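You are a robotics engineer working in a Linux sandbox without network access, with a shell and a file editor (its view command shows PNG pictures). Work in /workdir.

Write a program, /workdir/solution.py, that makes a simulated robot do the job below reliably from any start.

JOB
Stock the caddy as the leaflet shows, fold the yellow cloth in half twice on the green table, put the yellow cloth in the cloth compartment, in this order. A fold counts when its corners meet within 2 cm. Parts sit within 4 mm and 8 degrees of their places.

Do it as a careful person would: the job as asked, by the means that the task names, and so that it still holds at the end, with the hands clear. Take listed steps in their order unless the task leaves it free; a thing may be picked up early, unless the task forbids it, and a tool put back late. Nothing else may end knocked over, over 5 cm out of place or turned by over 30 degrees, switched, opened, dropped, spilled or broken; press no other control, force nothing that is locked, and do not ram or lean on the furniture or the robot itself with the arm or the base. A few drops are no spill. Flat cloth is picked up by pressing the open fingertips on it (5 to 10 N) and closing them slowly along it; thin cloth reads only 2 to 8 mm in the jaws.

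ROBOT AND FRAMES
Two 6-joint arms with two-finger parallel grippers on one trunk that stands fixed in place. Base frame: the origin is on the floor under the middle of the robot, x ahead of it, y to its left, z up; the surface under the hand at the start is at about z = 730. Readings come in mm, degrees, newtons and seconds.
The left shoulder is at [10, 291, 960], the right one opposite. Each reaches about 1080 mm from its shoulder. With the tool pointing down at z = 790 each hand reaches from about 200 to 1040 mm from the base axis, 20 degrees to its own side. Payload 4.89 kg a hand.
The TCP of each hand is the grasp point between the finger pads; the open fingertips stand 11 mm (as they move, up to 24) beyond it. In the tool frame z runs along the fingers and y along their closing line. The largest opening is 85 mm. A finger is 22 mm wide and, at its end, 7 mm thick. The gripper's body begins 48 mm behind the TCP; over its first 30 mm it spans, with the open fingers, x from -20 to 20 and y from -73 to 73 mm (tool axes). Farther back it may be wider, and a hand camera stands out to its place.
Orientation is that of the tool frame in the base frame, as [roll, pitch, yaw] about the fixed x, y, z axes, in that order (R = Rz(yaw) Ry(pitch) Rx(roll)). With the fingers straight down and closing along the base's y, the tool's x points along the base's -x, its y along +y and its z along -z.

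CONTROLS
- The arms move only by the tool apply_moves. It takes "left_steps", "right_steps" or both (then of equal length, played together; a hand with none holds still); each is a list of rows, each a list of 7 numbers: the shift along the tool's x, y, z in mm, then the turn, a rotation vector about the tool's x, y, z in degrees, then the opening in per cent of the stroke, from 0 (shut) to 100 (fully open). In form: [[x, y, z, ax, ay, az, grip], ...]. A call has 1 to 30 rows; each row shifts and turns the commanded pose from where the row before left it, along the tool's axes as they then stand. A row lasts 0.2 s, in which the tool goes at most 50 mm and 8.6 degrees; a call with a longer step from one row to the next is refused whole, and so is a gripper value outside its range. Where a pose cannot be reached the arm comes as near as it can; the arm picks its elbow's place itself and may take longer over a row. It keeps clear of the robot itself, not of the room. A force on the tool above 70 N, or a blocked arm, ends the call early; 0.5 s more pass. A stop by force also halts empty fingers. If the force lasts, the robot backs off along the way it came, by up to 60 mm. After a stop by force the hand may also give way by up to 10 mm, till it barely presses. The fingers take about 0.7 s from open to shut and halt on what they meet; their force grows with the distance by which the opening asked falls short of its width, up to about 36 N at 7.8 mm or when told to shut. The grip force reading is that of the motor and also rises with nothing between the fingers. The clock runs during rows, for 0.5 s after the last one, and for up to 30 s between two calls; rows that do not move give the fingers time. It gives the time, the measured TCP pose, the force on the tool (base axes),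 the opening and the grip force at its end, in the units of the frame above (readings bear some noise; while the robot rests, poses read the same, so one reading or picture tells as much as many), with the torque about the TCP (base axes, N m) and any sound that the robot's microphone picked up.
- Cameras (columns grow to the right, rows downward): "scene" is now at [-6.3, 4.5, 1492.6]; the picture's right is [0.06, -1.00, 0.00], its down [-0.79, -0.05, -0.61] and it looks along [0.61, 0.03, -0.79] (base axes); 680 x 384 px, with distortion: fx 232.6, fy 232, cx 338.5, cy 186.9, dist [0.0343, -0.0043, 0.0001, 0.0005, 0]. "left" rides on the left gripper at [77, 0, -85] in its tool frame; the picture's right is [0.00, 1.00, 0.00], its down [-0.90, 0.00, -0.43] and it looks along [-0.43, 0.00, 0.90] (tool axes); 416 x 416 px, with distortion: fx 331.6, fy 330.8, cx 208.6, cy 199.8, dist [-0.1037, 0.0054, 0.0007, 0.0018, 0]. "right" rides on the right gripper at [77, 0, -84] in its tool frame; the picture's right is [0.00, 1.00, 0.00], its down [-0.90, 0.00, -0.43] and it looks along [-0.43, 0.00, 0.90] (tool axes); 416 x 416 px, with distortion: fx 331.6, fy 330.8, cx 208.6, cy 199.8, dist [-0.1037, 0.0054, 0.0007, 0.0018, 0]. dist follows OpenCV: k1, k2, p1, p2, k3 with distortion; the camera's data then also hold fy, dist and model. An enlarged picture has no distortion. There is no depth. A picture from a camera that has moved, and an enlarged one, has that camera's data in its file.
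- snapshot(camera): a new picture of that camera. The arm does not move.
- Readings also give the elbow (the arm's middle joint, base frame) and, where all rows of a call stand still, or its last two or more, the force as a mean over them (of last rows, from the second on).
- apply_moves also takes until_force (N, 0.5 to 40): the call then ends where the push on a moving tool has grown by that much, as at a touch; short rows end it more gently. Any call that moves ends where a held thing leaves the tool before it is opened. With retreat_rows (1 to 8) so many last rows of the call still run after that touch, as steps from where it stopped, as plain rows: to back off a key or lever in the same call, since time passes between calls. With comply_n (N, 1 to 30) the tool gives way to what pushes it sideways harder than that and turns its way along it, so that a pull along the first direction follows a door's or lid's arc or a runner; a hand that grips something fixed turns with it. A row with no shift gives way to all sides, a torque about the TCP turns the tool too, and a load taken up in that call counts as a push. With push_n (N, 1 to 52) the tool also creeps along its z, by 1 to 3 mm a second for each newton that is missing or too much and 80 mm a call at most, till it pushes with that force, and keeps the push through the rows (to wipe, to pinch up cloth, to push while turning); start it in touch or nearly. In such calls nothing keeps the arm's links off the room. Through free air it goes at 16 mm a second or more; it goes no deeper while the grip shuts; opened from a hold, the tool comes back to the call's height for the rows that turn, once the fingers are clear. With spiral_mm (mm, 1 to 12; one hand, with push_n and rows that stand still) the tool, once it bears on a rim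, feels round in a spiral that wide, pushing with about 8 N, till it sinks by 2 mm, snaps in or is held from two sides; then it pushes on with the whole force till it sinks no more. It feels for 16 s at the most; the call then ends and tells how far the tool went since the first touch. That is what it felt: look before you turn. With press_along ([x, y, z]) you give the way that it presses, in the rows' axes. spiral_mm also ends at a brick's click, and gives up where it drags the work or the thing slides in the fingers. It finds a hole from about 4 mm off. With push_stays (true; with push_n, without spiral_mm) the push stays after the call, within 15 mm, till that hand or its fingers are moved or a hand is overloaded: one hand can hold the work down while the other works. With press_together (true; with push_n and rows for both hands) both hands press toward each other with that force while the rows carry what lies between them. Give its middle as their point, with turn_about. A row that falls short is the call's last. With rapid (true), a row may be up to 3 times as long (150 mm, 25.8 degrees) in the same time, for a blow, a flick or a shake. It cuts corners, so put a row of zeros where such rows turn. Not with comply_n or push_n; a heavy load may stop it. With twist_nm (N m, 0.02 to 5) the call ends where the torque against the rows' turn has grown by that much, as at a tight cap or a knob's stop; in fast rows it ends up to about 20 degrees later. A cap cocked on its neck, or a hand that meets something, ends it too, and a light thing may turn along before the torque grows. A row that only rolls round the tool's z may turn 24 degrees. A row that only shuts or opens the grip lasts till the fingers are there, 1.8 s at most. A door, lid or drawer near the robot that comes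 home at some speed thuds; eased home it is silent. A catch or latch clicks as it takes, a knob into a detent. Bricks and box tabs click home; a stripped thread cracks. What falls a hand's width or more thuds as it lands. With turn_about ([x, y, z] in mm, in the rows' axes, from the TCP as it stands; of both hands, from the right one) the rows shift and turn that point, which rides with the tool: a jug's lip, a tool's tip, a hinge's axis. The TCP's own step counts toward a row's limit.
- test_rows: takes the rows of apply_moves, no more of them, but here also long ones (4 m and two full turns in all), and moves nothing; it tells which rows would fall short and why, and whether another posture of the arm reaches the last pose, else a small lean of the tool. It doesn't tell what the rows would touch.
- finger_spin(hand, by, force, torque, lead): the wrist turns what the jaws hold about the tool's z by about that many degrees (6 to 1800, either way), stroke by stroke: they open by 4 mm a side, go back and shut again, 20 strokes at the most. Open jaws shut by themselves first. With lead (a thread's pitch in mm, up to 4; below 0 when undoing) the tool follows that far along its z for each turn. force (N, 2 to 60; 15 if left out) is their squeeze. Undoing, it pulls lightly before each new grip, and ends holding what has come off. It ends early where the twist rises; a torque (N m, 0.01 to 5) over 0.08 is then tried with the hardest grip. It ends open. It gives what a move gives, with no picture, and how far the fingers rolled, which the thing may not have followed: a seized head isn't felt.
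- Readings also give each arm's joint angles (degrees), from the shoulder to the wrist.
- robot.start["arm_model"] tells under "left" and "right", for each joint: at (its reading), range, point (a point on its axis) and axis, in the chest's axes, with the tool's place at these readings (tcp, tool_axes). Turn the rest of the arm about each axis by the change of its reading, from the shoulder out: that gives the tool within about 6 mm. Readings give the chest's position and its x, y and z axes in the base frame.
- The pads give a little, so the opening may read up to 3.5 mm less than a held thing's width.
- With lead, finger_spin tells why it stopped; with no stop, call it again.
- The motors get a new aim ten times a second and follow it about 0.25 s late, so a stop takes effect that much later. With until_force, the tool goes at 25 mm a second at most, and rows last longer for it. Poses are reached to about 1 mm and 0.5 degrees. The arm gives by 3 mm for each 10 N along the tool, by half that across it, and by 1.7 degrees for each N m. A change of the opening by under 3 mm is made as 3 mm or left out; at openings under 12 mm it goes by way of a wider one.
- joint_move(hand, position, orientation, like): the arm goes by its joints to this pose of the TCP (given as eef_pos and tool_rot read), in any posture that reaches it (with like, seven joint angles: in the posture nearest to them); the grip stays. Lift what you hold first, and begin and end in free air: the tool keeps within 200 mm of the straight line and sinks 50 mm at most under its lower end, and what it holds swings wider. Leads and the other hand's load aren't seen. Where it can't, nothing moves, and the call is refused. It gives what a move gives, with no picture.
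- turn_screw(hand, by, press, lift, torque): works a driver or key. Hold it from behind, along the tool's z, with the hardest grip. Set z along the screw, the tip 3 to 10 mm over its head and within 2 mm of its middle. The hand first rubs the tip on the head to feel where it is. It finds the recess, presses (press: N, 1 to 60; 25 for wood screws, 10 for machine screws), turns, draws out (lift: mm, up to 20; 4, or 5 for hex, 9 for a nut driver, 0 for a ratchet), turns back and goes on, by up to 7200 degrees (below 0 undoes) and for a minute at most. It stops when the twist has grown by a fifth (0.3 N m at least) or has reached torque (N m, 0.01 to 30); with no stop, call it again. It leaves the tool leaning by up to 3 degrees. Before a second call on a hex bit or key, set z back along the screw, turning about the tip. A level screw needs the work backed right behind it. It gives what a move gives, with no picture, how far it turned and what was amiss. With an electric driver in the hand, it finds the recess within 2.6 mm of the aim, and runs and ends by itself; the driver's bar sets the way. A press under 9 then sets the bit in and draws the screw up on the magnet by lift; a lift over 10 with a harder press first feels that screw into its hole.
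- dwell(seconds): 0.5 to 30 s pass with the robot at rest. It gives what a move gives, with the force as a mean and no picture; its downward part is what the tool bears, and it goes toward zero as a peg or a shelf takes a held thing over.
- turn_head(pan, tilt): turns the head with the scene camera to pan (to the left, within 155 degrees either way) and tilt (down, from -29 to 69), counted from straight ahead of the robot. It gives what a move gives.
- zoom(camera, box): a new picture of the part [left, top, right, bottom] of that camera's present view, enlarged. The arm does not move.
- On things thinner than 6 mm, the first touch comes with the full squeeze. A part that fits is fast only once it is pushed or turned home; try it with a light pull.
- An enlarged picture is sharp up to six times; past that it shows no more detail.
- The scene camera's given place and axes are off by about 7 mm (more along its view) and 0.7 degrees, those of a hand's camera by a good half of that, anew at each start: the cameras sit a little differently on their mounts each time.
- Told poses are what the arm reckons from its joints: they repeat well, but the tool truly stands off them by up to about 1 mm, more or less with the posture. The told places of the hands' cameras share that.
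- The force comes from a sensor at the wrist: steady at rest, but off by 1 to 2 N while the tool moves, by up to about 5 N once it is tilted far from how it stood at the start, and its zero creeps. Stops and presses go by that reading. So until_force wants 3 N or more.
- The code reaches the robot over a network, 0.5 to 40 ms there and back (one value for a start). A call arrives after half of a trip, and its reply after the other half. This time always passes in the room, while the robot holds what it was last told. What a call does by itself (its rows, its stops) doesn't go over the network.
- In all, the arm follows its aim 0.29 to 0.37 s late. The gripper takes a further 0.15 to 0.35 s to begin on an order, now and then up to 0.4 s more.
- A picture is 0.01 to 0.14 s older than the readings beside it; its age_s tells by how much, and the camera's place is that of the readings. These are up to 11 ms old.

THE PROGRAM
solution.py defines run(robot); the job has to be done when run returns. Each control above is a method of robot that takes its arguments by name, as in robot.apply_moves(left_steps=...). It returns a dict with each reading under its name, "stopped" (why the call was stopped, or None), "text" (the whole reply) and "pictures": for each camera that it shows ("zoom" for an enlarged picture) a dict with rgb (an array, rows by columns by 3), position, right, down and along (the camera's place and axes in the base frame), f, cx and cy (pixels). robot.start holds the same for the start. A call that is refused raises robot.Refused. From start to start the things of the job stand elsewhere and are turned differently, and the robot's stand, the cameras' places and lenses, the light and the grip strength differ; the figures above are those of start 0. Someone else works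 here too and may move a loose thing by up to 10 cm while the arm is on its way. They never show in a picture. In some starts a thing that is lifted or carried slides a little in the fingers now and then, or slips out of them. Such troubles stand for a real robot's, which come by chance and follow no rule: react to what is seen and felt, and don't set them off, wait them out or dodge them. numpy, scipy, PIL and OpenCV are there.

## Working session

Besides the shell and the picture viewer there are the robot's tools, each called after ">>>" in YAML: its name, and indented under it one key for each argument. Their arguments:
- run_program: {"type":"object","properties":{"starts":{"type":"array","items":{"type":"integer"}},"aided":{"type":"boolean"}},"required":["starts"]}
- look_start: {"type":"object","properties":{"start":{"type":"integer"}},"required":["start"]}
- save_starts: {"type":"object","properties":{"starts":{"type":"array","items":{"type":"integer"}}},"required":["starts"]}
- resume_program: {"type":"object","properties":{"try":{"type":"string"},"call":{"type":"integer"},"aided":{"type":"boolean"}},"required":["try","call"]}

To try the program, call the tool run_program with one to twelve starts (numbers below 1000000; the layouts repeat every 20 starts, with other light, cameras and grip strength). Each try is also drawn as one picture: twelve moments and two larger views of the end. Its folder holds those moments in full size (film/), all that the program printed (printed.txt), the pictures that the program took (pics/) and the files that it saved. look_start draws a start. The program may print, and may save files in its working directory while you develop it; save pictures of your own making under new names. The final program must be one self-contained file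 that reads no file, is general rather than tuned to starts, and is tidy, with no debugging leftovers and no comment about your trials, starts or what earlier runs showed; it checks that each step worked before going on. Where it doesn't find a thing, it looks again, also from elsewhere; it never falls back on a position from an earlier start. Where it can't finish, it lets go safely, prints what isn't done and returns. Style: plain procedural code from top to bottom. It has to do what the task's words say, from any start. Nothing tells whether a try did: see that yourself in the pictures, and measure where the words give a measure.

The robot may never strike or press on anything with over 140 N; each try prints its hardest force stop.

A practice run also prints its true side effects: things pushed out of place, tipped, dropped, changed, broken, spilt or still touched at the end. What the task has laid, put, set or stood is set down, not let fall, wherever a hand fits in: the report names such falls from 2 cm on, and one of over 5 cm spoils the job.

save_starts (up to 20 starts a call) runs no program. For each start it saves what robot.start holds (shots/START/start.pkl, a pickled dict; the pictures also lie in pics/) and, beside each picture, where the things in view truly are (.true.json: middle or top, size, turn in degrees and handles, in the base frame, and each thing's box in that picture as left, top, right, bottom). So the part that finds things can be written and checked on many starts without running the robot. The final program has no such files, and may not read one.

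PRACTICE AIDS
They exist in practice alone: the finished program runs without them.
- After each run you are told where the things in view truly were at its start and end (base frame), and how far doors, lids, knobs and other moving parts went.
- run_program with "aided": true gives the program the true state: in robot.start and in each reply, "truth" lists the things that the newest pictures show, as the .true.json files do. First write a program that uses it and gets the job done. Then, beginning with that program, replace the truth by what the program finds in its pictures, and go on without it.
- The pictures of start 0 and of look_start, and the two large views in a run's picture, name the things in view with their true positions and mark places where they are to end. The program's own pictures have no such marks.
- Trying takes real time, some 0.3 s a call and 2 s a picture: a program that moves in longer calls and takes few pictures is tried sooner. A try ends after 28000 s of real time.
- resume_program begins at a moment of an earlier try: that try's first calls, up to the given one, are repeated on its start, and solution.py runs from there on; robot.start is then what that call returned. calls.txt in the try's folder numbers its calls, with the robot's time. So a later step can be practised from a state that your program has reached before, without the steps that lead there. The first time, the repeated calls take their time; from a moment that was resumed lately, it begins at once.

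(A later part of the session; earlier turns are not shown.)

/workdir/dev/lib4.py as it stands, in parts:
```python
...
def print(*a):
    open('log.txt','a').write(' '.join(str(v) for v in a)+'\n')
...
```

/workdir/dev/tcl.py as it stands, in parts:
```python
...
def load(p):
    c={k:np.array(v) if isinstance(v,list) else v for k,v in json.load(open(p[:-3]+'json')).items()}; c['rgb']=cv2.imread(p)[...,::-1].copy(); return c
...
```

```bash
cd /workdir && sed -n 290,505p src/f_cloth.py
```

```text
    angle = 90 + wrap(heading(left - right) - 90)
    return {hand: spin(-angle) @ S['aim'][hand][1] for hand in HANDS}, norm(left - right), (left + right) / 2, angle


def holding_at(holds, span, centre, z, angle=90, tilt=np.eye(3)):
    """The poses of both hands that bring the held line's middle to a place and height, at this heading."""
    return {hand: stretched_to(hand, centre + SIDE[hand] * span / 2 * way(angle), z, tilt @ spin(angle) @ R)
            for hand, R in holds.items()}


def carry_cloth(stations, **options):
    """Take the hands through the stations. Tells whether they got there and still hold the cloth."""
    done = move({hand: [station[hand] for station in stations] for hand in stations[0]}, **options)
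    return done and holding(stations[0])


def unroll(spots, turned, ahead, z):
    """Let go of a rolled-up hem and brush it open: the fingers slide ahead, low over the cloth, and rise."""
    move({hand: [(None, None, 18), (None,), (None,)] + [fingertips_at(spot + x * ahead, z, turned[hand], 18) for x in (0, 48)]
          for hand, spot in spots.items()}, step=11)
    move({hand: [(lifted(hand, 130),)] for hand in spots})


def iron(corner, inward):
    """Wipe a corner flat: one left finger stays on the cloth while the other slides out over the corner."""
    spot = corner + 63 * inward
    options = [(abs(lean) + abs(wrap(yaw - 30)) / 30, down(yaw, lean)) for yaw in heading(inward) + np.array([90, -90])
               for lean in leans_for('left', spot, yaw, 28) if lean in leans_for('left', spot - 28 * inward, yaw, 84)]
    if options and touch({'left': (spot, min(options, key=lambda option: option[0])[1])}, 28, 6):
        slide_fingers({'left': -28 * flat(inward)}, 28, 84, 70, 8)


# ---------------------------------------------------------------- spreading the cloth

def drag_out(cloth, used, by_middle):
    """Hang the cloth from a tip and lay it down along the table, which brings out its corners. Taken by its middle
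    instead, a stack falls open under its top layer. Gives the place where the held part comes to lie."""
    centre, start, end = cloth[1].mean(0), work_area() + [30, 380], work_area() + [30, -100]

    def merit(tip):
        return norm(tip - centre) / 40 - bluntness(cloth, tip) - 3 * any(norm(tip - spot) < 60 for spot in used)

    choices = [(tip, wedge(cloth, tip, 30)[0]) for tip in sorted(tips(cloth), key=merit, reverse=True) if not by_middle]
    for tip, inward in choices + [(centre, way(0)), (centre, way(90))]:
        spot = tip + 22 * inward
        for twist in (0, 45):
            flips = sorted((0, -180), key=lambda flip: abs(wrap(heading(inward) + twist + flip) - 90 - twist - flip))
            options = [(flip, lean) for flip in flips for lean in leans_for('left', spot, heading(inward) + twist + flip, 38)]
            if not options:
                continue
            flip, lean = options[0]
            yaw, R = heading(inward) + twist + flip, down(90 + twist + flip)
            if pinch({'left': (spot, down(yaw, lean), (0, 0))}, 38, pace=40, floor=CADDY_FLOOR * in_compartment(spot)):
                raised = stretched_to('left', spot, 200, down(yaw))
                drag = ((start - [0, 100], 345), (end + [0, 55], 30), (end, 10))
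                if move({'left': [raised] + route('left', raised, stretched_to('left', start, 390, R))}, wait=1):
                    move({'left': [stretched_to('left', place, z, R) for place, z in drag]}, step=35)
                let_go(['left'])
                return [end - [0, 20]]
            let_go(['left'])
    raise RuntimeError("the yellow cloth couldn't be picked up")


def lay_ends():
    """Where the held edge begins and ends its way from the table's near edge toward the far side."""
    near, y = S['table'][0], work_area()[1] + 10
    far = shoulder('right')[0] + np.sqrt(1040 ** 2 - (y - 120 - shoulder('right')[1]) ** 2)
    return np.array([near - 60, y]), np.array([min(near + 285, far - 85), y])


def tip_grips(hand, spot, yaws, angle):
    """The ways in which a hand can pinch a spot at about these yaws and follow the held line from its heading
    to the end of its way: the effort, the rotation and the arm's line, the easiest first."""
    goal, grips = lay_ends()[1] + [0, SIDE[hand] * 125], []
    for yaw in (facing + flip for facing in yaws for flip in (0, 180)):
        final = yaw + 90 - angle
        poses = [stretched_to(hand, place, z, down(a)) for place, z, a in ((spot, 100, yaw), (goal, 100, final), (goal, 8, final))]
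        rolls = [stretch_and_roll(hand, *pose)[1] for pose in poses]
        if max(map(abs, rolls)) < 150 and np.ptp(rolls) < 150 and clearance(poses[2][0] + hand_points(44) @ poses[2][1].T) > 10:
            for lean in leans_for(hand, spot, yaw, 44):
                effort = abs(lean) / 40 + abs(wrap(yaw - yaws[0], 180)) / 40 + 0.2 * (way(final)[1] > 0)
                grips.append((effort, down(yaw, lean), arm_line(hand, *fingertips_at(spot, 0, down(yaw, lean)))))
    return sorted(grips, key=lambda grip: grip[0])


def upright(holds):
    return {hand: down(heading(R[:, 1]) - 90) for hand, R in holds.items()}


def hanging_up(holds, span, centre, angle):
    """The stations that lift the held line and bring it square to the start of its way."""
    start = lay_ends()[0]
    return [holding_at(A, span - 3, centre + share * (start - centre), z, angle + share * (90 - angle))
            for share, z, A in ((0, 110, holds), (0.5, 230, holds), (1, 275, upright(holds)))]


def plan_edge(cloth, ends, insets):
    """How both hands can pinch an edge near its ends, the left one first: the effort and the grips. Given an inset,
    the hem is rolled up that far from the end; else the tip is squeezed from its sides. It is better if the cloth
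    turns over on its way, for a hem that stays rolled then lies on top."""
    along = unit(ends[0] - ends[1])
    angle = 90 + wrap(heading(along) - 90)
    if abs(angle - 90) > 110:
        return None
    turns_over = (cloth[1].mean(0) - ends[0]) @ way(angle - 90) > 0
    across = way(angle - 90 if turns_over else angle + 90)
    choices = []
    for hand, end, inset in zip(HANDS, ends, insets):
        other, inward = -SIDE[hand] * along, wedge(cloth, end, 45)[0]
        if inset:
            spot, shift, yaws = cloth_end(cloth, end + inset * other, -across) + 11 * across, 18 * across, [angle]
        else:
            spot, shift, yaws = end + 26 * inward, 10 * other, heading(inward) + np.array([0, 25, -25])
        tilt = tipped(across, 2 if inset else 0)
        choices.append([(effort, line, (spot, tilt @ R, shift)) for effort, R, line in tip_grips(hand, spot, yaws, angle)])
    pairs = [(a[0] + b[0], {'left': a[2], 'right': b[2]}) for a in choices[0] for b in choices[1] if lines_apart(a[1], b[1])]
    for effort, grips in sorted(pairs, key=lambda pair: pair[0])[:12]:
        left, right = (grips[hand][0] for hand in HANDS)
        lift = hanging_up({hand: spin(-angle) @ grips[hand][1] for hand in HANDS}, norm(left - right) - 20, (left + right) / 2, angle)
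        if ways_apart({hand: approach(hand, *grips[hand][:2], 36) + [station[hand] for station in lift] for hand in HANDS}):
            return effort + abs(angle - 90) / 200 + (not turns_over) * (0.3 + 2 * four_sided(cloth)), grips, across
    return None


def sides_to_hold(cloth, used):
    """The sides of a nearly open cloth, each with its drawbacks, its ends and how far from these to pinch it."""
    corners = corners_of(cloth)
    cuts = missing(cloth, corners)
    held = np.array([any(norm(corner - spot) < 85 for spot in used) for corner in corners])
    for pair in ([i, (i + step) % 4] for i in range(4) for step in (1, -1)):
        short = max(0, min(sides_of(corners).max(), CLOTH) - 5 - norm(corners[pair[0]] - corners[pair[1]]))
        yield min(short / 4, 6) + np.maximum(0, cuts[pair] - 5).sum() / 20 + 1.2 * held[pair].sum(), corners[pair], np.clip(2 * cuts[pair] + 10, 22, 50)


def tips_to_hold(cloth, used):
    """The same for the pairs of tips that may be neighbouring corners. They are never the two that were held last."""
    points = tips(cloth)
    blunt = [bluntness(cloth, point) for point in points]
    held = [int(np.argmin([norm(point - spot) for point in points])) for spot in used if points]
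    for i, j in ((i, j) for i, a in enumerate(points) for j, b in enumerate(points) if 180 < norm(a - b) < 335):
        length, along = norm(points[i] - points[j]), unit(points[j] - points[i])
        across = (cloth[0] - points[i]) @ way(heading(along) + 90)
        overhang = -(across * np.sign(across.mean())).min()
        cost = blunt[i] + blunt[j] + max(0, 266 - length) / 20 + max(0, length - 280) / 25 + max(0, overhang - 10) / 12
        if len(held) != 1:
            cost += (0, 0.6, np.inf)[sum(any(norm(points[k] - spot) < 70 for spot in used) for k in (i, j))]
        elif held[0] in (i, j):
            cost += 2 * (length > max(290, np.hypot(*(cloth[0] - points[held[0]]).T).max() - 10)) - blunt[held[0]]
        else:
            cost += 3
        yield cost, (points[i], points[j]), [22 * square_corner(cloth, points[k], toward) for k, toward in ((i, along), (j, -along))]


def best_edge(cloth, used):
    """The grips with which the cloth is best hung up and laid down anew, or None."""
    best = (8 if len(used) == 1 or openness(cloth) > 0.48 else 3, None)
    edges = sides_to_hold(cloth, used) if four_sided(cloth) else tips_to_hold(cloth, used)
    for cost, ends, insets in sorted(edges, key=lambda edge: edge[0]):
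        plan = cost < best[0] and plan_edge(cloth, ends, insets)
        if plan and cost + plan[0] < best[0]:
            best = (cost + plan[0], plan[1:])
    return best[1]


def pinch_tips(grips, across):
    """Pinch up two tips. A hand that slides off tries again across the edge between them, a little farther in."""
    if not pinch(grips, 36, 8, ease=1) and max(map(width, HANDS)) > 20:
        return False
    angle = line_held()[3]
    for hand, other in (HANDS, HANDS[::-1]):
        spot, R, _ = grips[hand]
        options = tip_grips(hand, spot, [angle], angle) if width(hand) <= 0.9 else []
        options = [A for _, A, line in options if lines_apart(line, arm_line(other, *S['aim'][other])) and A[:, 1] @ R[:, 1] > -0.1]
        if options:
            go(hand, lifted(hand, 50), opening=44)
            pinch({hand: (spot + 14 * across, options[0], (0, 0))}, 44, 7, 8)
    return holding(HANDS)


def setting_down(hand, spot, R):
    """The rotation nearest to this one with which a hand can press both fingertips on a spot."""
    yaw = heading(R[:, 1]) - 90
    leans = leans_for(hand, spot, yaw, 44)
    return down(yaw, leans[0]) if leans else stretched_to(hand, spot, 0, R)[1]


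def stretch_edge(grips, across):
    """Hang the cloth from an edge, draw that taut and lay the cloth down. On the way it is drawn up over the table's
    edge, which combs out tucked corners. Leaving, the fingers unroll the hem. Gives the places where it was held."""
    start, end = lay_ends()
    places = [grips[hand][0] for hand in HANDS]
    if pinch_tips(grips, across):
        holds, span, centre, angle = line_held()
        if carry_cloth(hanging_up(holds, span, centre, angle), wait=1):
            move({hand: [(shifted(hand, [0, SIDE[hand] * max(8, 155 - span / 2), 0]),)] for hand in HANDS}, step=4, until_force=3)
            holds, span = upright(holds), line_held()[1] - 5
            spots = {hand: end + [0, SIDE[hand] * span / 2] for hand in HANDS}
            turned = {hand: setting_down(hand, spots[hand] + [48, 0], spin(90) @ holds[hand]) for hand in HANDS}
            laying = [holding_at(holds, span, start + [x, 0], z) for x, z in ((5, 90), (70, 60))]
            laying += [{hand: fingertips_at(spots[hand] + [x, 0], z, turned[hand]) for hand in HANDS} for x, z in ((-30, 40), (0, 7))]
            if carry_cloth(laying, step=30):
                unroll(spots, turned, way(0), 5)
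                return [spot + [40, 0] for spot in spots.values()]
        places = [fingertips(hand)[:2] for hand in HANDS]
    let_go(HANDS)
    return places


def square_up(cloth):
    """Draw a skewed cloth square: press on the ends of its short diagonal and slide the hands apart.
    Tells whether the hands got there."""
    ends = extremes(cloth)[[3, 1] if skew(cloth) > 0 else [2, 0]]
    along = unit(ends[0] - ends[1])
    spots = {hand: end - SIDE[hand] * 48 * along for hand, end in zip(HANDS, ends)}
    grips = {hand: (spot, setting_down(hand, spot, down(heading(spot - shoulder(hand)[:2])))) for hand, spot in spots.items()}
    arrived = touch(grips, 32, 5)
```

```bash
cd /workdir && cat src/e_parts.py
```

```text
# ---------------------------------------------------------------- first look

def calibrate(hand):
    """Look at the caddy's rims from three sides to learn how the hand's camera sits and where the caddy is."""
    for attempt in range(3):
        pics = []
        for x, y, yaw, lean in ((-60, 40, 80, 0), (-120, 0, 0, 0), (-50, -40, -90, -10)):
            R = down(S['caddy'][2] + yaw * SIDE[hand], lean)
            go(hand, *view(in_caddy([x, y * SIDE[hand], 25]), R, 245), wait=2)
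            pics.append(call('snapshot', camera=hand)['pictures'][hand])
        mount, caddy, support = fit_mount(pics, S['caddy'])
        if support > 400:
            S['mount'][hand], S['caddy'] = mount, caddy
            return park(hand)
        park(hand)
        S['caddy'] = caddy_from_head()
    raise RuntimeError("the caddy's holders weren't made out")


def caddy_from_head():
    for pan, tilt in ((None, None), (0, 52), (-25, 48), (25, 48)):
        if pan is not None:
            call('turn_head', pan=pan, tilt=tilt)
        score, caddy = spot_caddy(head_picture(), (650, -50), 380)
        if score > 0.6:
            pic = head_picture(in_caddy([0, 0, 10], caddy), 330)
            return fit_caddy(pic, match_rims(pic, caddy, 21, np.arange(-6, 7, 1.5)))[0]
    raise RuntimeError("the caddy wasn't found")


def survey():
    move({hand: [(PARKED[hand], down(), 85)] for hand in HANDS}, wait=1)
    S['caddy'] = caddy_from_head()
    calibrate('left')
    calibrate('right')
    S['head shift'] = flat(S['caddy'] - caddy_from_head())
    wide = dict(S['wide'], position=S['wide']['position'] + S['head shift'])
    S['table'] = table_bounds(wide, S['caddy'])
    score, S['leaflet'] = find_leaflet(wide, S['caddy'])
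    if score < 0.4:
        raise RuntimeError("the leaflet wasn't found")
    parts_from_head()


def loose_parts():
    return [name for name in PARTS if name not in S['stocked']]


def parts_from_head():
    """Note where the head sees parts standing on the table."""
    near, right, _ = S['table']
    centre = np.array([near + 270, right + 250, TABLE])
    pic = head_picture(centre, 580)
    for name in S['stocked']:
        blank_out(pic, name, S['parts'][name])
    for name in loose_parts():
        score, pose = spot_part(pic, name, centre, 300)
        if score > 0.4:
            S['parts'][name] = pose
            blank_out(pic, name, pose)


def parts_from_hand(wanted, around, half):
    """Note the parts that the right hand's camera shows clearly near a point. Tells whether the wanted one, which
    may also have fallen over, is among them."""
    pic, seen = snapshot('right'), []
    for name in S['stocked']:
        blank_out(pic, name, S['parts'][name])
    for name in loose_parts():
        fits = [fit_resting(pic, name, S['parts'][name]) if name in S['parts'] else (None, 0.0)]
        for fallen in (False, True):
            if not fallen or (name == wanted and (max(fit[1] for fit in fits) < 0.85 or name in S['dropped'])):
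                score, pose = spot_part(pic, name, flat(around, TABLE), half, fallen)
                if score > 0.35:
                    fits.append(fit_resting(pic, name, pose))
        pose, agreement = max(fits, key=lambda fit: fit[1])
        if agreement > 0.68:
            S['parts'][name] = same_way_up(name, pose)
            blank_out(pic, name, pose)
            seen.append(name)
    return wanted in seen


def flipped(name, pose):
    return pose[0] + pose[1][:, 2] * height(name), pose[1] @ turn([180, 0, 0])


def same_way_up(name, pose):
    """The outlines of two parts don't tell top from foot, so what was known of that is kept."""
    known = S['parts'].get(name)
    if name in ('fuse pack', 'heat paste') and known and known[1][:, 2] @ pose[1][:, 2] < -0.7:
        return flipped(name, pose)
    return pose


def search(name, last_seen):
    """Look for a part from above, beginning where it was last."""
    near, right, _ = S['table']
    spots = [np.array([near + x, right + y, TABLE]) for x in (130, 330, 480) for y in (130, 330, 530)]
    for spot in [flat(last_seen, TABLE)] + sorted(spots, key=lambda spot: norm(spot[:2] - last_seen[:2])):
        poses = [view(spot, down(0, lean), distance) for distance in (330, 400, 470) for lean in (-8, 5, 20, 35)]
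        points = hand_points(85)
        for p, R in poses:
            if p[2] > TABLE + 150 and reachable('right', p, R) and clearance(p + points @ R.T) > 25:
                travel('right', p, R, 85)
                if parts_from_hand(name, spot, 170):
                    return
                break
    park('right')
    parts_from_head()
    if name not in S['parts']:
        raise RuntimeError(f"the {name} wasn't found")


# ---------------------------------------------------------------- stocking the caddy
# How a part is held is told by its foot and its axes in the tool frame.

def backed_off(p, R, z):
    """The pose moved back along the fingers to a height over the table."""
    return p + R[:, 2] * (TABLE + z - p[2]) / R[2, 2], R


def held_pose(held):
    p, R = measured('right')
    return p + R @ held[0], R @ held[1]


def upright_lean(held):
    """The lean of the hand at which the held part stands upright."""
    return heading(-held[1][::-2, 2])


def next_lean(held, lean):
    """The lean at which a part that was taken at this lean can rest most nearly upright."""
    leans = [a for a in (lean, lean - 90, lean + 90) if -60 < a < 50]
    return min(leans, key=lambda a: abs(wrap(a - upright_lean(held))))


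def fits_holder(name, held, span, lean):
    return span == PARTS[name]['width'] and abs(upright_lean(held) - lean) < 5 and -10 < lean < 34


def grasps(name):
    """The ways to close the right hand on a part as it rests: effort, yaw, lean, pose, span and how it is held."""
    foot, axes = S['parts'][name]
    axis, part = axes[:, 2], PARTS[name]
    if name == 'fuse pack':
        closings = [(axes[:, k], span) for k, span in ((1, part['width']), (0, 50)) if abs(axes[2, k]) < 0.5]
    elif abs(axis[2]) > 0.7:
        closings = [(flat(way(angle)), part['width']) for angle in range(0, 180, 15)]
    else:
        closings = [(unit(np.cross(UP, axis)), part['width'])]
    for closing, span in closings:
        for yaw in (wrap(heading(closing) - 90), wrap(heading(closing) + 90)):
            for lean in (0, 8, -8, 16, -16, 24, -24, 32, 36, 45, -45, -55):
                R = down(yaw, lean)
                below = 10 * abs(R[2, 2]) + 11 * abs(R[2, 0])
                pads = foot + axis * (part['hold'] + below if axis[2] > 0.7 else height(name) * (0.62 + 0.3 * axis[2]))
                pads[2] = max(pads[2], TABLE + below + 3)
                p = pads - R[:, 2] * (finger_length(span) - 10)
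                own = axes if name == 'fuse pack' else np.c_[np.cross(R[:, 1], axis), R[:, 1], axis]
                held = ((foot - p) @ R * [1, 0, 1], R.T @ own)
                if fits_holder(name, held, span, lean):
                    effort = abs(yaw) / 30 + abs(lean) / 3
                else:
                    effort = 14 + abs(wrap(next_lean(held, lean) - upright_lean(held))) / 6 + abs(yaw) / 60 + abs(lean) / 30
                yield effort, yaw, lean, (p, R), span, held


def plan_grasp(name):
    """The grasp with the most room and the least effort: its lean, pose, span and how the part is then held."""
    best = (np.inf,)
    for effort, yaw, lean, (p, R), span, held in sorted(grasps(name), key=lambda grasp: grasp[0]):
        high = backed_off(p, R, 150)[0]
        if effort < best[0] and reachable('right', p, R) and reachable('right', high, R):
            points = hand_points(span + JAW_ROOM) @ R.T
            room = min(clearance(q + points, name) for q in np.linspace(p, high, 5))
            cost = effort + max(0, 12 - room) + 10 * max(0, 4 - room)
            if cost < best[0] and (p + points)[:, 2].min() > TABLE + 1:
                best = (cost, lean, (p, R), span, held)
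    if best[0] == np.inf:
        raise RuntimeError(f'the {name} is out of reach')
    return best[1:]


def pick(name):
    """Take a part as it rests. Gives the hand's lean, the span in the jaws and how the part is held, or None."""
    for attempt in range(4):
        before = middle(name, S['parts'][name])
        _, pose, span, _ = plan_grasp(name)
        travel('right', *backed_off(*pose, 150), span + JAW_ROOM)
        if not parts_from_hand(name, before, 130):
            return None
        lean, pose, span, _ = plan_grasp(name)
        if norm(middle(name, S['parts'][name]) - before) > 25:
            continue
        top = max((S['parts'][name][0] + corners @ S['parts'][name][1].T)[:, 2].max() for _, corners in pieces(name))
        travel('right', *backed_off(*pose, 150), span + JAW_ROOM, then=[backed_off(*pose, top - TABLE + 42)])
        closer, agreement = fit_resting(snapshot('right'), name, S['parts'][name])
        shift = middle(name, closer) - middle(name, S['parts'][name])
        if agreement > 0.5 and norm(shift) < 3:
            break
    else:
        return None
    _, _, _, held = plan_grasp(name)
    p, R = pose[0] + shift, pose[1]
    reached = go('right', p, until_force=4) or norm(measured('right')[0] - p) < 2
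    if reached:
        go('right', opening=span - 10)
    if not reached or abs(width('right') - span + 1) > 4:
        go('right', opening=span + JAW_ROOM, wait=2)
        go('right', *backed_off(p, R, 150))
        return None
    del S['parts'][name]
    return lean, span, (held[0] + (p - measured('right')[0]) @ R * [1, 0, 1], held[1])


def load_points(name, span, held):
    """Points on the hand and on the part in it, in the tool frame."""
    corners = np.vstack([corners[::3] if len(corners) > 8 else corners for _, corners in pieces(name)])
    return np.vstack([hand_points(span), held[0] + np.vstack([corners, corners * [1, 1, 0.6]]) @ held[1].T])


def carry(name, span, held, p, R):
    """Take the held part to a pose, no higher than its way needs. Tells whether it is still in the fingers."""
    points = load_points(name, span, held)
    start = S['aim']['right']
    for rise in range(45, 200, 20):
        first = backed_off(*start, start[0][2] - TABLE + rise) if start[1][2, 2] < -0.8 else (start[0] + UP * rise, start[1])
        lowest = (p + points @ R.T)[:, 2].min() - TABLE
        stations = [first] + route('right', first, (p + UP * max(0, rise - lowest), R))
        clouds = [q + points @ A.T for q, A in along_route(stations)]
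        if min(min(clearance(cloud), cloud[:, 2].min() - TABLE) for cloud in clouds) > 12:
            break
    move({'right': stations + [(p, R)]}, step=32, wait=1)
    return abs(width('right') - span) < 5 and not S['reply']['stopped']


def set_down(name, span, held, lean):
    """Put the held part on a free spot of the table, as nearly upright as the grasp allows."""
    near, right, _ = S['table']
    body, hand = load_points(name, span, held)[len(hand_points(span)):], hand_points(span + JAW_ROOM)
    here, best = measured('right')[0], (np.inf,)
    for yaw in range(-180, 180, 30):
        R = down(yaw, next_lean(held, lean))
        axis = R @ held[1][:, 2]
        awkward = abs(wrap(heading(-axis))) / 15 if abs(axis[2]) < 0.7 else abs(yaw) / 60
        for spot in ((near + x, right + y) for x in range(100, 400, 45) for y in range(80, 330, 45)):
            p = flat(np.subtract(spot, (body @ R.T).mean(0)[:2]), TABLE - (body @ R.T)[:, 2].min())
            effort = awkward + norm(p - here) / 150
            if effort < best[0] and reachable('right', p, R) and reachable('right', p + UP * 130, R):
                cost = effort + max(0, 60 - clearance(p + body @ R.T)) / 4 + max(0, 20 - clearance(p + hand @ R.T))
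                if cost < best[0]:
                    best = (cost, p, R)
    _, p, R = best
    if not carry(name, span, held, p + UP * 18, R):
        return False
    go('right', p - UP * 4, step=4, until_force=4)
    S['parts'][name] = held_pose(held)
    go('right', opening=span + JAW_ROOM, wait=1)
    go('right', *backed_off(*S['aim']['right'], 150))
    return True


def over_holder(name, held, z):
    """The hand's pose that holds the part upright over its holder, with its foot at a height over the table."""
    R = down(S['caddy'][2], upright_lean(held))
    return in_caddy([*PARTS[name]['place'][:2], z]) - R @ held[0], R


def upside_down(pic, name, pose):
    """Whether a held fuse pack lacks its print on top, or the heat paste shows its label's lines the wrong way up."""
    foot, axes = pose
    light = tones(pic)[2]
    if name == 'fuse pack':
        top = sample(light, project(pic, foot + (grid(1, 0.1) * [17, 4, 0] + UP * height(name)) @ axes.T))
        return np.percentile(top, 70) - np.percentile(top, 10) < 0.25
    if name == 'heat paste':
        facing = heading((pic['position'] - foot) @ axes)
        heights = np.arange(8, 30.1, 0.5)
        side = np.array([[flat(14 * way(facing + angle), z) for angle in range(-40, 41, 8)] for z in heights])
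        profile = np.median(sample(light, project(pic, foot + side @ axes.T)), axis=1)
        return heights[3:-3][np.argmax(profile[:-6] + profile[6:] - 2 * profile[3:-3])] < 18.5
    return False


def refind_caddy(pic):
    """Correct the caddy's pose from a hand's picture. Tells whether enough of its rims were seen."""
    for half, angles in ((6, (0,)), (120, range(-12, 13, 3))):
        caddy, support = fit_caddy(pic, match_rims(pic, S['caddy'], half, angles))
        if support > 45:
            shift = flat(caddy - S['caddy'])
            S['caddy'] = caddy
            for name in S['stocked']:
                S['parts'][name] = holder_pose(name)
            return norm(shift)
    return None


def holder_pose(name):
    return in_caddy([*PARTS[name]['place'][:2], CADDY_FLOOR]), spin(S['caddy'][2])


def insert(name, span, held, lean):
    """Set the held part into its holder, or else back on the table. Tells whether it went into the holder."""
    rim = PARTS[name]['place'][2]
    for attempt in range(3):
        if not carry(name, span, held, *over_holder(name, held, rim + 20)):
            return False
        pic = snapshot('right')
        shift = refind_caddy(pic)
        if shift is None or shift < 8:
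            break
    if name in S['dropped'] and upside_down(pic, name, held_pose(held)):
        set_down(name, span, flipped(name, held), lean)
        return False
    axis = held[1][:, 2]
    off_centre = fit_state(pic, name, lambda x: held_pose((held[0] + [0, x[0], 0] + x[1] * axis, held[1])), (0, 0), (0.5, 3))[2][0]
    p, R = over_holder(name, (held[0] + [0, np.clip(off_centre, -1, 1), 0], held[1]), rim + 12)
    go('right', p, R, wait=1)
    go('right', shifted('right', flat(p - measured('right')[0])))
    go('right', shifted('right', -UP * (rim + 18 - CADDY_FLOOR)), step=4, until_force=6)
    for limit, feeling in ((CADDY_FLOOR + 3, {}), (rim - 5.5, {'spiral_mm': 4})):
        if held_pose(held)[0][2] > TABLE + limit and width('right') > span - 5:
            move({'right': [(None,)] * 6}, push_n=9, press_along=(-UP @ R).tolist(), **feeling)
    if held_pose(held)[0][2] > TABLE + rim - 5.5 and not S['reply']['stopped'] and width('right') > span - 5:
        set_down(name, span, held, lean)
        return False
    go('right', opening=span + (4 if name == 'tape roll' else 9), wait=1)
    go('right', lifted('right', 150), wait=1)
    return True


def seated(name):
    """Whether the right hand's camera sees the part standing in its holder, from where it is or from the side."""
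    for yaw in (None, -50, 40):
        if yaw is not None:
            travel('right', *view(holder_pose(name)[0], down(yaw, 8), 270), 85)
        pic = snapshot('right')
        refind_caddy(pic)
        pose, agreement = fit_resting(pic, name, holder_pose(name))
        likely = likeness(pic, name, pose, np.zeros((1, 3)))[0]
        if agreement > 0.5 and likely > 0.25 and norm(pose[0] - holder_pose(name)[0]) < 3.5:
            return True
    return False


def stock(name):
    last_seen = in_caddy([0, -230, 0])
    for attempt in range(10):
        if name not in S['parts']:
            search(name, last_seen)
        grasp = pick(name)
        if grasp is None:
            last_seen = S['parts'].pop(name)[0]
            continue
        lean, span, held = grasp
        taken = measured('right')[0]
        if not fits_holder(name, held, span, lean):
            set_down(name, span, held, lean)
        elif insert(name, span, held, lean) and seated(name):
            S['stocked'].append(name)
            S['parts'][name] = holder_pose(name)
            return
        if name not in S['parts']:
            S['dropped'].add(name)
            last_seen = (taken + measured('right')[0]) / 2
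    raise RuntimeError(f"the {name} didn't get into its holder")
```

```bash
cd /workdir && ls; ls runs 2>/dev/null | tail -5; for r in 072 073; do ls -d */$r* 2>/dev/null; done; cat sum.sh
```

```text
__pycache__
bak
build.sh
cl.sh
dev
f1.py
hang.sh
mont.py
pick.py
pick2.py
pics
rel.py
row.py
runs
seam.py
seam2.py
seq.py
seq2.py
shots
show.sh
show2.sh
side.py
solution.py
src
start0
sum.sh
xm.sh
xs.sh
074_start172
074_start174
074_start175
074_start176
074_start178
runs/072_start120
runs/072_start121
runs/072_start122
runs/072_start124
runs/072_start125
runs/072_start128
runs/072_start129
runs/072_start131
runs/072_start133
runs/072_start135
runs/072_start137
runs/072_start138
runs/073_start140
runs/073_start142
runs/073_start143
runs/073_start146
runs/073_start147
runs/073_start148
runs/073_start150
runs/073_start151
runs/073_start152
runs/073_start154
runs/073_start156
runs/073_start157
#!/bin/bash
r=$1; shift
for s in "$@"; do echo "== $s"; python3 - runs/${r}_start$s/log.txt <<'P'
import sys,re
o=''
for l in open(sys.argv[1]):
    w=l.split()
    if l.startswith('LOOK'):
        o+=f'{w[1]}:{w[6][1:]}'
        m=re.search(r'faults \[(.*)\] skew (\S+)',l)
        if m and float(w[6])>.8: o+=' f%.1f s%.0f'%(max(map(float,m.group(1).split())),float(m.group(2)))
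        o+='|'
    elif l.startswith('NOTE pinch_tips'): o+=w[2]+w[3]+' '
    elif l.startswith('NOTE drag'): o+='D'+''.join(w[2:])+' '
    elif l.startswith('NOTE let_go'): o+='x '
    elif l.startswith('NOTE square'): o+='SQ '
    elif l.startswith('NOTE iron'): o+='i'+w[2]+' '
    elif l.startswith('NOTE table'): o+='edge %.0f t%s '%(float(w[3])-float(w[4]),'')
    elif l.startswith('FOLD'):
        l=re.sub(r'(\d{2,})\.\d+',r'\1',l.strip()).replace('sides ','').replace('miss ','').replace('gaps ','').replace('FOLD ','F'); o+='\n  '+re.sub(r'\(\(.*\)\)','',l)+' '
    elif l.startswith(('FLAT','STOW','NOTE')): o+='\n  '+l.strip()+' '
    elif 'STOP' in l and 'as much as' not in l: o+='!'+w[3].split(':')[0]+':'+l.split('STOP')[1].split(':')[1][:22].strip()+' '
print(o)
P
done
```

```bash
cd /workdir && for s in 171 175; do echo == $s; grep -v "^ " runs/074_start$s/log.txt | grep -n -B3 -A1 "STOP" | grep -v "as much as" | cut -c1-330 | head -40; done
```

```text
== 171
44-#37 80.8 appl slide_fingers:1302 (l [484.3 316.1 761.9] F [-0.30 -0.50 -0.20] w 2.0 gf 1) (r [553.8 171.9 760.6] F [1.00 0.20 0.40] w 2.8 gf 7)
45-PINCH pinch_tips True (l [480.7 325.5] 2.0 1) (r [557.8 162.8] 2.8 7)
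46-#38 83.9 appl carry_cloth:1356 (l [291.0 342.6 1028.9] F [0.10 -0.60 0.20] w 1.7 gf 1) (r [290.4 184.7 1028.9] F [0.80 -0.30 -0.20] w 2.8 gf 7)
47:#39 85.4 appl stretch_edge:1538 (l [291.1 363.2 1029.4] F [-0.10 -0.40 -0.10] w 0.00 gf 30) (r [291.0 163.8 1028.5] F [0.30 -0.10 0.50] w 2.8 gf 7) STOP 6 (left hand): the held thing left the tool; the commanded pose i
48-#40 90.3 appl carry_cloth:1356 (l [635.3 360.9 761.0] F [0.20 -0.50 -0.40] w 0.00 gf 31) (r [635.7 165.8 761.5] F [0.60 -0.20 0.30] w 2.8 gf 8)
--
70-#55 133.9 appl slide_fingers:1302 (l [516.8 376.3 760.2] F [-0.50 -0.50 -0.40] w 2.0 gf 38) (r [553.8 170.7 760.1] F [1.10 -0.50 -0.20] w 3.1 gf 11)
71-PINCH pinch_tips True (l [499.6 371.6] 2.0 38) (r [556.5 161.0] 3.1 11)
72-#56 136.9 appl carry_cloth:1356 (l [291.3 365.2 1029.4] F [0.20 0.00 -0.40] w 2.0 gf 38) (r [290.7 160.4 1029.3] F [0.90 -0.30 -0.30] w 3.1 gf 11)
74-#58 143.8 appl carry_cloth:1356 (l [636.6 380.9 763.6] F [0.50 -0.20 2.6] w 2.0 gf 38) (r [636.0 146.2 760.9] F [1.00 -0.30 0.10] w 2.8 gf 10)
--
85-#67 164.9 appl slide_fingers:1302 (l [515.9 346.4 760.1] F [-0.40 -0.50 0.10] w 2.0 gf 38) (r [563.8 150.0 760.1] F [0.60 0.00 0.20] w 2.5 gf 8)
86-PINCH pinch_tips True (l [499.0 341.4] 2.0 38) (r [566.0 140.1] 2.5 8)
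87-#68 168.2 appl carry_cloth:1356 (l [290.3 362.6 1027.7] F [-0.30 -0.50 -0.10] w 2.0 gf 38) (r [291.0 162.4 1029.1] F [0.70 -0.10 -0.10] w 2.5 gf 8)
89-#70 174.3 appl carry_cloth:1356 (l [635.2 365.5 760.8] F [-0.20 -0.60 -0.30] w 2.0 gf 38) (r [636.6 158.6 760.9] F [0.00 -0.30 0.40] w 2.5 gf 8)
--
106-#83 206.4 appl slide_fingers:1302 (l [440.3 314.5 760.3] F [0.00 -0.40 -0.10] w 8.7 gf 38) (r [515.0 107.1 759.9] F [0.90 0.00 -0.50] w 2.5 gf 5)
107-PINCH pinch_tips True (l [424.5 308.4] 8.7 38) (r [498.8 100.3] 2.5 5)
108-#84 209.3 appl carry_cloth:1356 (l [290.8 372.5 1029.0] F [0.40 -0.10 -0.40] w 9.2 gf 38) (r [290.9 156.4 1029.3] F [0.30 0.10 0.20] w 2.5 gf 5)
110-#86 215.7 appl carry_cloth:1356 (l [636.5 377.8 761.8] F [-0.60 -0.40 1.10] w 2.0 gf 12) (r [635.5 147.0 761.3] F [0.40 -0.10 0.30] w 2.5 gf 5)
--
120-NOTE iron 133
121-#94 240.0 appl touch:1315 (l [442.6 356.2 773.2] F [0.10 -0.30 0.40] w 28.0 gf 0)
122-#95 241.7 appl press:1281 (l [443.7 355.5 754.5] F [-0.20 -1.00 -2.0] w 28.0 gf 0)
123:#96 243.0 appl press:1281 (l [444.1 355.1 755.0] F [0.70 0.00 1.5] w 28.0 gf 0) STOP 2 (left hand): the force on the tool passed its limit at 70 N (th
124:#97 244.2 appl press:1281 (l [442.4 355.4 755.4] F [-3.8 -0.60 0.10] w 28.3 gf 0) STOP 2 (left hand): the force on the tool passed its limit at 70 N (th
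125:#98 245.5 appl press:1281 (l [444.6 355.2 754.7] F [-2.6 -1.00 -0.90] w 29.7 gf 1) STOP 2 (left hand): the force on the tool passed its limit at 70 N (th
126-#99 247.6 appl press:1281 (l [445.6 355.7 750.9] F [-0.50 -1.20 21.1] w 31.1 gf 5)
== 175
46-#39 82.2 appl slide_fingers:1302 (l [495.6 408.2 761.5] F [0.10 -0.40 0.20] w 2.0 gf 9) (r [551.1 213.0 758.7] F [-0.20 -0.20 0.00] w 2.4 gf 7)
47-PINCH pinch_tips True (l [492.1 417.5] 2.0 9) (r [553.8 204.4] 2.4 7)
48-#40 85.3 appl carry_cloth:1356 (l [291.2 412.3 1028.8] F [1.20 0.30 0.10] w 2.0 gf 10) (r [291.5 212.6 1029.1] F [0.20 -0.30 0.40] w 2.4 gf 6)
50-#42 92.0 appl carry_cloth:1356 (l [636.0 426.2 763.1] F [0.30 -0.40 0.40] w 2.0 gf 9) (r [637.3 199.1 762.2] F [-0.40 0.50 0.30] w 2.4 gf 7)
--
61-#51 112.3 appl slide_fingers:1302 (l [531.3 470.7 760.8] F [-0.10 -0.50 0.60] w 2.4 gf 5) (r [482.1 254.3 759.9] F [0.30 0.00 0.10] w 2.4 gf 7)
62-PINCH pinch_tips True (l [513.4 473.8] 2.4 5) (r [465.4 257.3] 2.4 7)
63-#52 115.2 appl carry_cloth:1356 (l [290.7 420.6 1028.1] F [0.00 -0.50 0.40] w 2.4 gf 5) (r [289.8 204.8 1029.4] F [0.00 -0.20 0.10] w 2.4 gf 8)
65-#54 121.6 appl carry_cloth:1356 (l [635.3 428.7 761.1] F [-0.20 -0.50 0.60] w 2.4 gf 5) (r [635.8 198.2 760.9] F [0.10 0.00 0.30] w 2.4 gf 8)
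--
71-NOTE square_up 11.5
72-#59 135.8 appl touch:1315 (l [423.4 405.0 774.0] F [-0.50 -0.20 0.30] w 32.3 gf 0) (r [625.5 214.5 772.9] F [-0.20 -0.30 1.00] w 31.9 gf 0)
73-#60 137.4 appl press:1281 (l [425.0 404.4 754.8] F [4.4 -1.5 -13.2] w 32.3 gf 0) (r [625.5 214.4 754.4] F [0.10 0.20 2.4] w 31.9 gf 0)
74:#61 138.6 appl press:1281 (l [425.9 404.2 755.0] F [1.7 -0.50 0.50] w 32.3 gf 0) (r [625.4 214.3 754.5] F [-0.40 -0.40 1.10] w 31.9 gf 0) STOP 2 (left hand): the force on the tool passed its limit at 70 N (th
75-#62 140.3 appl press:1281 (l [424.1 403.6 753.6] F [-1.8 -0.80 14.8] w 29.7 gf 6) (r [625.8 214.7 754.3] F [-1.20 -1.30 9.0] w 31.9 gf 1)
76-#63 141.4 appl press:1281 (l [424.9 403.9 753.3] F [2.1 0.20 10.0] w 31.2 gf 1) (r [625.9 214.7 754.3] F [-1.40 -1.40 8.2] w 31.9 gf 1)
77-#64 142.4 appl press:1281 (l [425.0 403.9 753.4] F [0.40 0.20 8.3] w 31.2 gf 0) (r [625.9 214.7 754.3] F [-1.40 -0.80 6.6] w 31.9 gf 0)
78-#65 143.7 appl square_up:1561 (l [420.8 408.8 754.5] F [3.0 -1.7 8.6] w 30.4 gf 0) (r [630.3 211.2 754.2] F [-1.5 1.6 6.5] w 32.3 gf 1)
79:#66 144.7 appl square_up:1562 (l [419.1 408.6 818.5] F [1.30 -0.40 -0.10] w 32.8 gf 0) (r [630.5 209.8 818.5] F [-0.40 -0.30 0.40] w 31.9 gf 0) STOP 2 (left hand): the held thing left the tool; the commanded pose i
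80-#67 148.6 appl look_down:1097 (l [568.8 312.1 1120.1] F [0.70 -0.10 0.50] w 84.7 gf 0) (r [542.2 -17.4 989.3] F [-0.20 -0.10 0.40] w 84.7 gf 0)
--
87-NOTE iron 137
88-#72 162.9 appl touch:1315 (l [427.1 397.5 774.1] F [0.60 -0.40 0.80] w 27.9 gf 0)
89-#73 164.7 appl press:1281 (l [427.4 397.4 755.6] F [-1.20 -1.20 1.5] w 27.9 gf 0)
90:#74 165.9 appl press:1281 (l [429.2 397.5 755.5] F [1.20 -0.70 1.6] w 27.9 gf 0) STOP 2 (left hand): the force on the tool passed its limit at 70 N (th
91:#75 167.4 appl press:1281 (l [427.4 397.5 755.1] F [-0.40 -0.20 0.90] w 27.9 gf 2) STOP 2 (left hand): the force on the tool passed its limit at 70 N (th
92:#76 168.7 appl press:1281 (l [429.1 397.7 754.1] F [1.7 -1.00 1.6] w 27.5 gf 0) STOP 2 (left hand): the force on the tool passed its limit at 70 N (th
93-#77 169.8 appl press:1281 (l [428.4 397.7 753.2] F [-6.2 -3.8 32.9] w 29.3 gf 4)
--
102-#84 187.6 appl slide_fingers:1302 (l [422.1 410.4 761.2] F [-0.20 -0.70 0.10] w 2.4 gf 6) (r [435.4 184.9 760.2] F [0.00 -0.30 -0.30] w 2.0 gf 42)
103-PINCH pinch_tips True (l [405.4 409.5] 2.4 6) (r [417.9 183.7] 2.0 42)
104-#85 190.2 appl carry_cloth:1356 (l [290.8 423.6 1029.6] F [0.70 -0.30 0.50] w 2.4 gf 6) (r [289.8 200.8 1028.7] F [0.20 0.00 0.40] w 2.0 gf 42)
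106-#87 196.5 appl carry_cloth:1356 (l [635.5 428.5 760.9] F [0.60 -0.30 0.00] w 2.4 gf 6) (r [636.0 195.9 761.3] F [-0.40 0.40 0.60] w 2.0 gf 42)
```

```bash
cd /workdir && ls runs/074_start171; grep -A3 "^#9[4-9] " runs/074_start171/log.txt | cut -c1-900 | head -50; sed -n '94,100p' runs/074_start171/calls.txt | cut -c1-400
```

```text
calls.txt
film
film.png
log.txt
looks.pkl
pics
printed.txt
solution.py
top01_run.png
top02_spread.png
top03_spread.png
top04_spread.png
top05_spread.png
top06_spread.png
top07_smooth.png
top08_spread.png
#94 240.0 appl touch:1315 (l [442.6 356.2 773.2] F [0.10 -0.30 0.40] w 28.0 gf 0)
#95 241.7 appl press:1281 (l [443.7 355.5 754.5] F [-0.20 -1.00 -2.0] w 28.0 gf 0)
#96 243.0 appl press:1281 (l [444.1 355.1 755.0] F [0.70 0.00 1.5] w 28.0 gf 0) STOP 2 (left hand): the force on the tool passed its limit at 70 N (th
     TEXT stops so far: 1, the hardest at 70 N
#97 244.2 appl press:1281 (l [442.4 355.4 755.4] F [-3.8 -0.60 0.10] w 28.3 gf 0) STOP 2 (left hand): the force on the tool passed its limit at 70 N (th
     TEXT stops so far: 2, the hardest at 70 N
#98 245.5 appl press:1281 (l [444.6 355.2 754.7] F [-2.6 -1.00 -0.90] w 29.7 gf 1) STOP 2 (left hand): the force on the tool passed its limit at 70 N (th
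     TEXT stops so far: 3, the hardest at 70 N
#99 247.6 appl press:1281 (l [445.6 355.7 750.9] F [-0.50 -1.20 21.1] w 31.1 gf 5)
     TEXT stops so far: 3, the hardest at 70 N
#100 251.3 appl slide_fingers:1302 (l [425.0 377.0 802.8] F [0.50 -0.40 -0.10] w 84.3 gf 0)
     TEXT stops so far: 3, the hardest at 70 N
94 240.0 s apply_moves
95 241.7 s apply_moves
96 243.0 s apply_moves
97 244.2 s apply_moves
98 245.5 s apply_moves
99 247.6 s apply_moves
100 251.3 s apply_moves
```

```bash
cd /workdir && grep -h "passed its limit" runs/0[5-7]*/log.txt | grep -v "^ " | sed -E 's/^#[0-9]+ [0-9.]+ appl //' | cut -c1-150 | sort | awk '{print $1,$2,$3,$4,$5}' | head -70; cat dev/hooks.py | head -80
```

```text
let_go:1325 (l [705.6 381.3 804.6]
let_go:1325 (l [705.7 381.6 808.1]
let_go:1325 (l [705.7 382.1 803.6]
let_go:1325 (l [706.1 380.1 807.3]
look_down:1097 (l [500.8 430.9 924.8]
press:1265 (l [403.4 222.8 755.1]
press:1265 (l [421.9 402.7 755.4]
press:1265 (l [422.0 402.6 755.6]
press:1265 (l [422.1 402.7 755.5]
press:1266 (l [440.3 390.3 754.6]
press:1266 (l [442.1 390.0 754.3]
press:1279 (l [426.5 400.1 754.9]
press:1279 (l [427.8 391.8 755.2]
press:1279 (l [428.8 392.0 754.9]
press:1281 (l [425.9 404.2 755.0]
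press:1281 (l [427.4 397.5 755.1]
press:1281 (l [429.1 397.7 754.1]
press:1281 (l [429.2 397.5 755.5]
press:1281 (l [442.4 355.4 755.4]
press:1281 (l [444.1 355.1 755.0]
press:1281 (l [444.6 355.2 754.7]
stretch_edge:1537 (l [489.6 294.6 1027.4]

# ======== development hooks
import sys as _sys, pickle as _pk, time as _tm
_T={}; _PICS=[]
def _f(v):
    if isinstance(v,(tuple,list)): return '('+' '.join(_f(x) for x in v)+')'
    if isinstance(v,np.ndarray):
        if v.shape==(3,3): return 'R'+_f(Rotation.from_matrix(v).as_euler('xyz',degrees=True))
        return '['+' '.join(_f(x) for x in v)+']' if v.size<13 else f'<{v.shape}>'
    if isinstance(v,(float,np.floating)): return f'{v:.2f}' if abs(v)<1.5 else f'{v:.1f}'
    if isinstance(v,dict): return '{}'
    return str(v)
def log(*a): open('log.txt','a').write(' '.join(_f(v) for v in a)+'\n')
_call=call; _N=[0]
def call(control,**kw):
    r=_call(control,**kw); _N[0]+=1
    f=_sys._getframe(1); st=[]
    while f and len(st)<3:
        if f.f_code.co_name not in('move','go','w','<lambda>','call'): st.append(f'{f.f_code.co_name}:{f.f_lineno}')
        f=f.f_back
    hs=[h for h in HANDS if h+'_steps' in kw]
    log(f'#{_N[0]}',r.get('time'),control[:4],st[0],*[(h[0],np.array(r[h+'_eef_pos']),'F',np.array(r[h+'_ft_force']),'w',r[h+'_width'],'gf',round(r[h+'_grasp_force'])) for h in hs],*(['STOP',r['stopped'][15:80]] if r.get('stopped') else []))
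    ex=[l for l in r.get('text','').split('\n') if l.strip() and not l.startswith(('left','right','chest','head','time','truth','scene','zoom'))]
    ex=[l for l in ex if not l.startswith('stopped')]
    if ex and control=='apply_moves': log('     TEXT',' | '.join(ex)[:200])
    for t in r.get('truth') or []:
        n=t['name'].replace('orange ',''); o=_T.get(n)
        if 'centre' in t and n!='yellow cloth' and 'shirt' not in n and o and (norm(np.subtract(o['centre'],t['centre']))>1.5 or abs(o.get('tilt',0)-t.get('tilt',0))>1): log('     TRUTH',n,np.array(t['centre']),'tilt',t.get('tilt'),'yaw',t.get('yaw'),'was',np.array(o['centre']))
        _T[n]=t
    return r
def _wrap(n,show=lambda a,r:r):
    g=globals()[n]
    def w(*a,**k):
        r=g(*a,**k); log('   ',n,*[x for x in a if isinstance(x,str)],'->',show(a,r)); return r
    globals()[n]=w
def _err(a,r):
    t=_T.get(a[1]); return (r[1],'err',middle(a[1],r[0])-t['centre']) if t else r
def _held(a,r):
    t=_T.get(a[1]); _PICS.append(({k:v for k,v in a[0].items() if k in('rgb','position','right','down','along','f','fy','cx','cy','dist')},a[1],a[2],measured('right'),S['caddy'],t)); _pk.dump(_PICS,open('held.pkl','wb'))
    return (r[1],'d',r[0][0]-a[2][0],r[0][1]-a[2][1],'err',middle(a[1],held_pose(r[0]))-t['centre'] if t else 0)
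for _n in('fit_mount','fit_caddy','upside_down','seated','parts_from_hand','table_bounds','find_leaflet'): _wrap(_n)
_wrap('fit_resting',_err); _wrap('plan_grasp',lambda a,r:(r[0],round(heading(r[1][1][:,1])-90),r[2])); _wrap('likeness',lambda a,r:r) if 0 else 0

_lk=likeness
def likeness(pic,name,pose,shifts):
    r=_lk(pic,name,pose,shifts)
    if len(shifts)==1: log('    likeness',name,r)
    return r
```

```bash
cd /workdir && for s in 8 11 15; do python3 - <<P
import json,glob
for f in glob.glob('shots/$s/**/*scene*.true.json',recursive=True):
    d=json.load(open(f))
    d=d if isinstance(d,list) else d.get('things',d)
    for t in d:
        if 'cloth' in t['name']: print($s,{k:v for k,v in t.items() if k in('name','centre','corners','size')})
P
done; cat dev/r_flat.py; cat dev/r_cyc.py
```

```text
8 {'name': 'yellow cloth', 'centre': [640.0, 64.0, 748.0], 'corners': [[782.0, 79.0, 731.0], [607.0, 131.0, 756.0], [557.0, 124.0, 743.0], [646.0, -31.0, 743.0]]}
8 {'name': 'cloth compartment', 'size': [178.0, 170.0]}
11 {'name': 'yellow cloth', 'centre': [625.0, 322.0, 746.0], 'corners': [[692.0, 241.0, 731.0], [672.0, 402.0, 731.0], [528.0, 359.0, 733.0], [580.0, 271.0, 747.0]]}
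11 {'name': 'cloth compartment', 'size': [178.0, 170.0]}
15 {'name': 'yellow cloth', 'centre': [588.0, 366.0, 746.0], 'corners': [[679.0, 301.0, 733.0], [617.0, 468.0, 742.0], [477.0, 368.0, 733.0], [554.0, 300.0, 744.0]]}
15 {'name': 'cloth compartment', 'size': [178.0, 170.0]}
_lac=look_at_cloth
def _capped(*a):
    if S['reply']['time']>S['cap']: raise RuntimeError('dev cap')
    return _lac(*a)
look_at_cloth=_capped
def _note(n,show=lambda *a:()):
    g=globals()[n]
    def w(*a,**k):
        log('NOTE',n,*show(*a)); return g(*a,**k)
    globals()[n]=w
_note('pinch_tips',lambda g,a:(S.get('var','')+('^' if a@way(heading(g['left'][0]-g['right'][0])-90)>0 else 'v'),''.join('t' if abs(norm(x[2])-10)<.1 else 'r' for x in g.values())))
_note('drag_out',lambda c,u,m:('M' if m else '',)); _note('let_go'); _note('square_up',lambda c:(skew(c),)); _note('wipe_corners'); _note('iron',lambda c,i,*f:(round(heading(-i)),))
_ff=first_fold
def first_fold(c):
    S['flat']=True; log('FLAT',S['reply']['time'],_gaps(),skew(c)); _ff(c)
_fo=folded
def folded(c,times,allowance,outward=(0,0)):
    r=_fo(c,times,allowance,outward)
    if allowance==15: return r
    C=corners_of(c,-48)
    log('FOLD',times,allowance,r,S['reply']['time'],'sides',sides_of(C),'miss',missing(c,C),openness(c),'seam',round(float(np.sort(c[2]*((c[1]-c[1].mean(0))@outward>-20))[-6])),'gaps',_gaps(),_rel() if times==2 else '',*([_corners().mean(0)-in_caddy(COMPARTMENT),c[1].mean(0)-in_caddy(COMPARTMENT)[:2]] if in_compartment(c[1].mean(0)) else []))
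    return r or (S.get('lenient') and _fo(c,times,allowance+6,outward))
_sc=scoop
def scoop(tip,lean):
    r=_sc(tip,lean); log('STOW scoop',r,tip,S['table'][0],lean,width('left'),_gaps()); return r
_fte=find_table_edge
def find_table_edge():
    a=S['table'][0]; _fte(); log('NOTE table',a,S['table'][0],S['caddy'][0]-195); S['cap']=S['reply']['time']+330; S['lenient']=True

_call2=call
def call(control,**kw):
    r=_call2(control,**kw)
    if S.get('flat') and control=='apply_moves' and _corners() is not None: log('   C',(_corners()-[0,0,730]).round().astype(int).tolist())
    return r

def run(robot):
    begin(robot)
    survey(); _stocked()
    find_table_edge(); S['cap']=225; S['lenient']=False
    try:
        cloth=look_at_cloth()
        c=spread(cloth); S['cap']=900
        first_fold(c)
        cloth = look_at_cloth(work_area(), 4)
        if folded(cloth, 1, 4):
            second_fold(cloth)
            cloth = look_at_cloth(work_area() + [-20, 90], 8)
            for k in range(5):
                if not folded(cloth, 2, 25) or S['reply']['time']>305: break
                wipe_corners(cloth)
                cloth = look_at_cloth(cloth[1].mean(0), 8)
            folded(cloth,2,25)
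    except RuntimeError as e: print(e)
```

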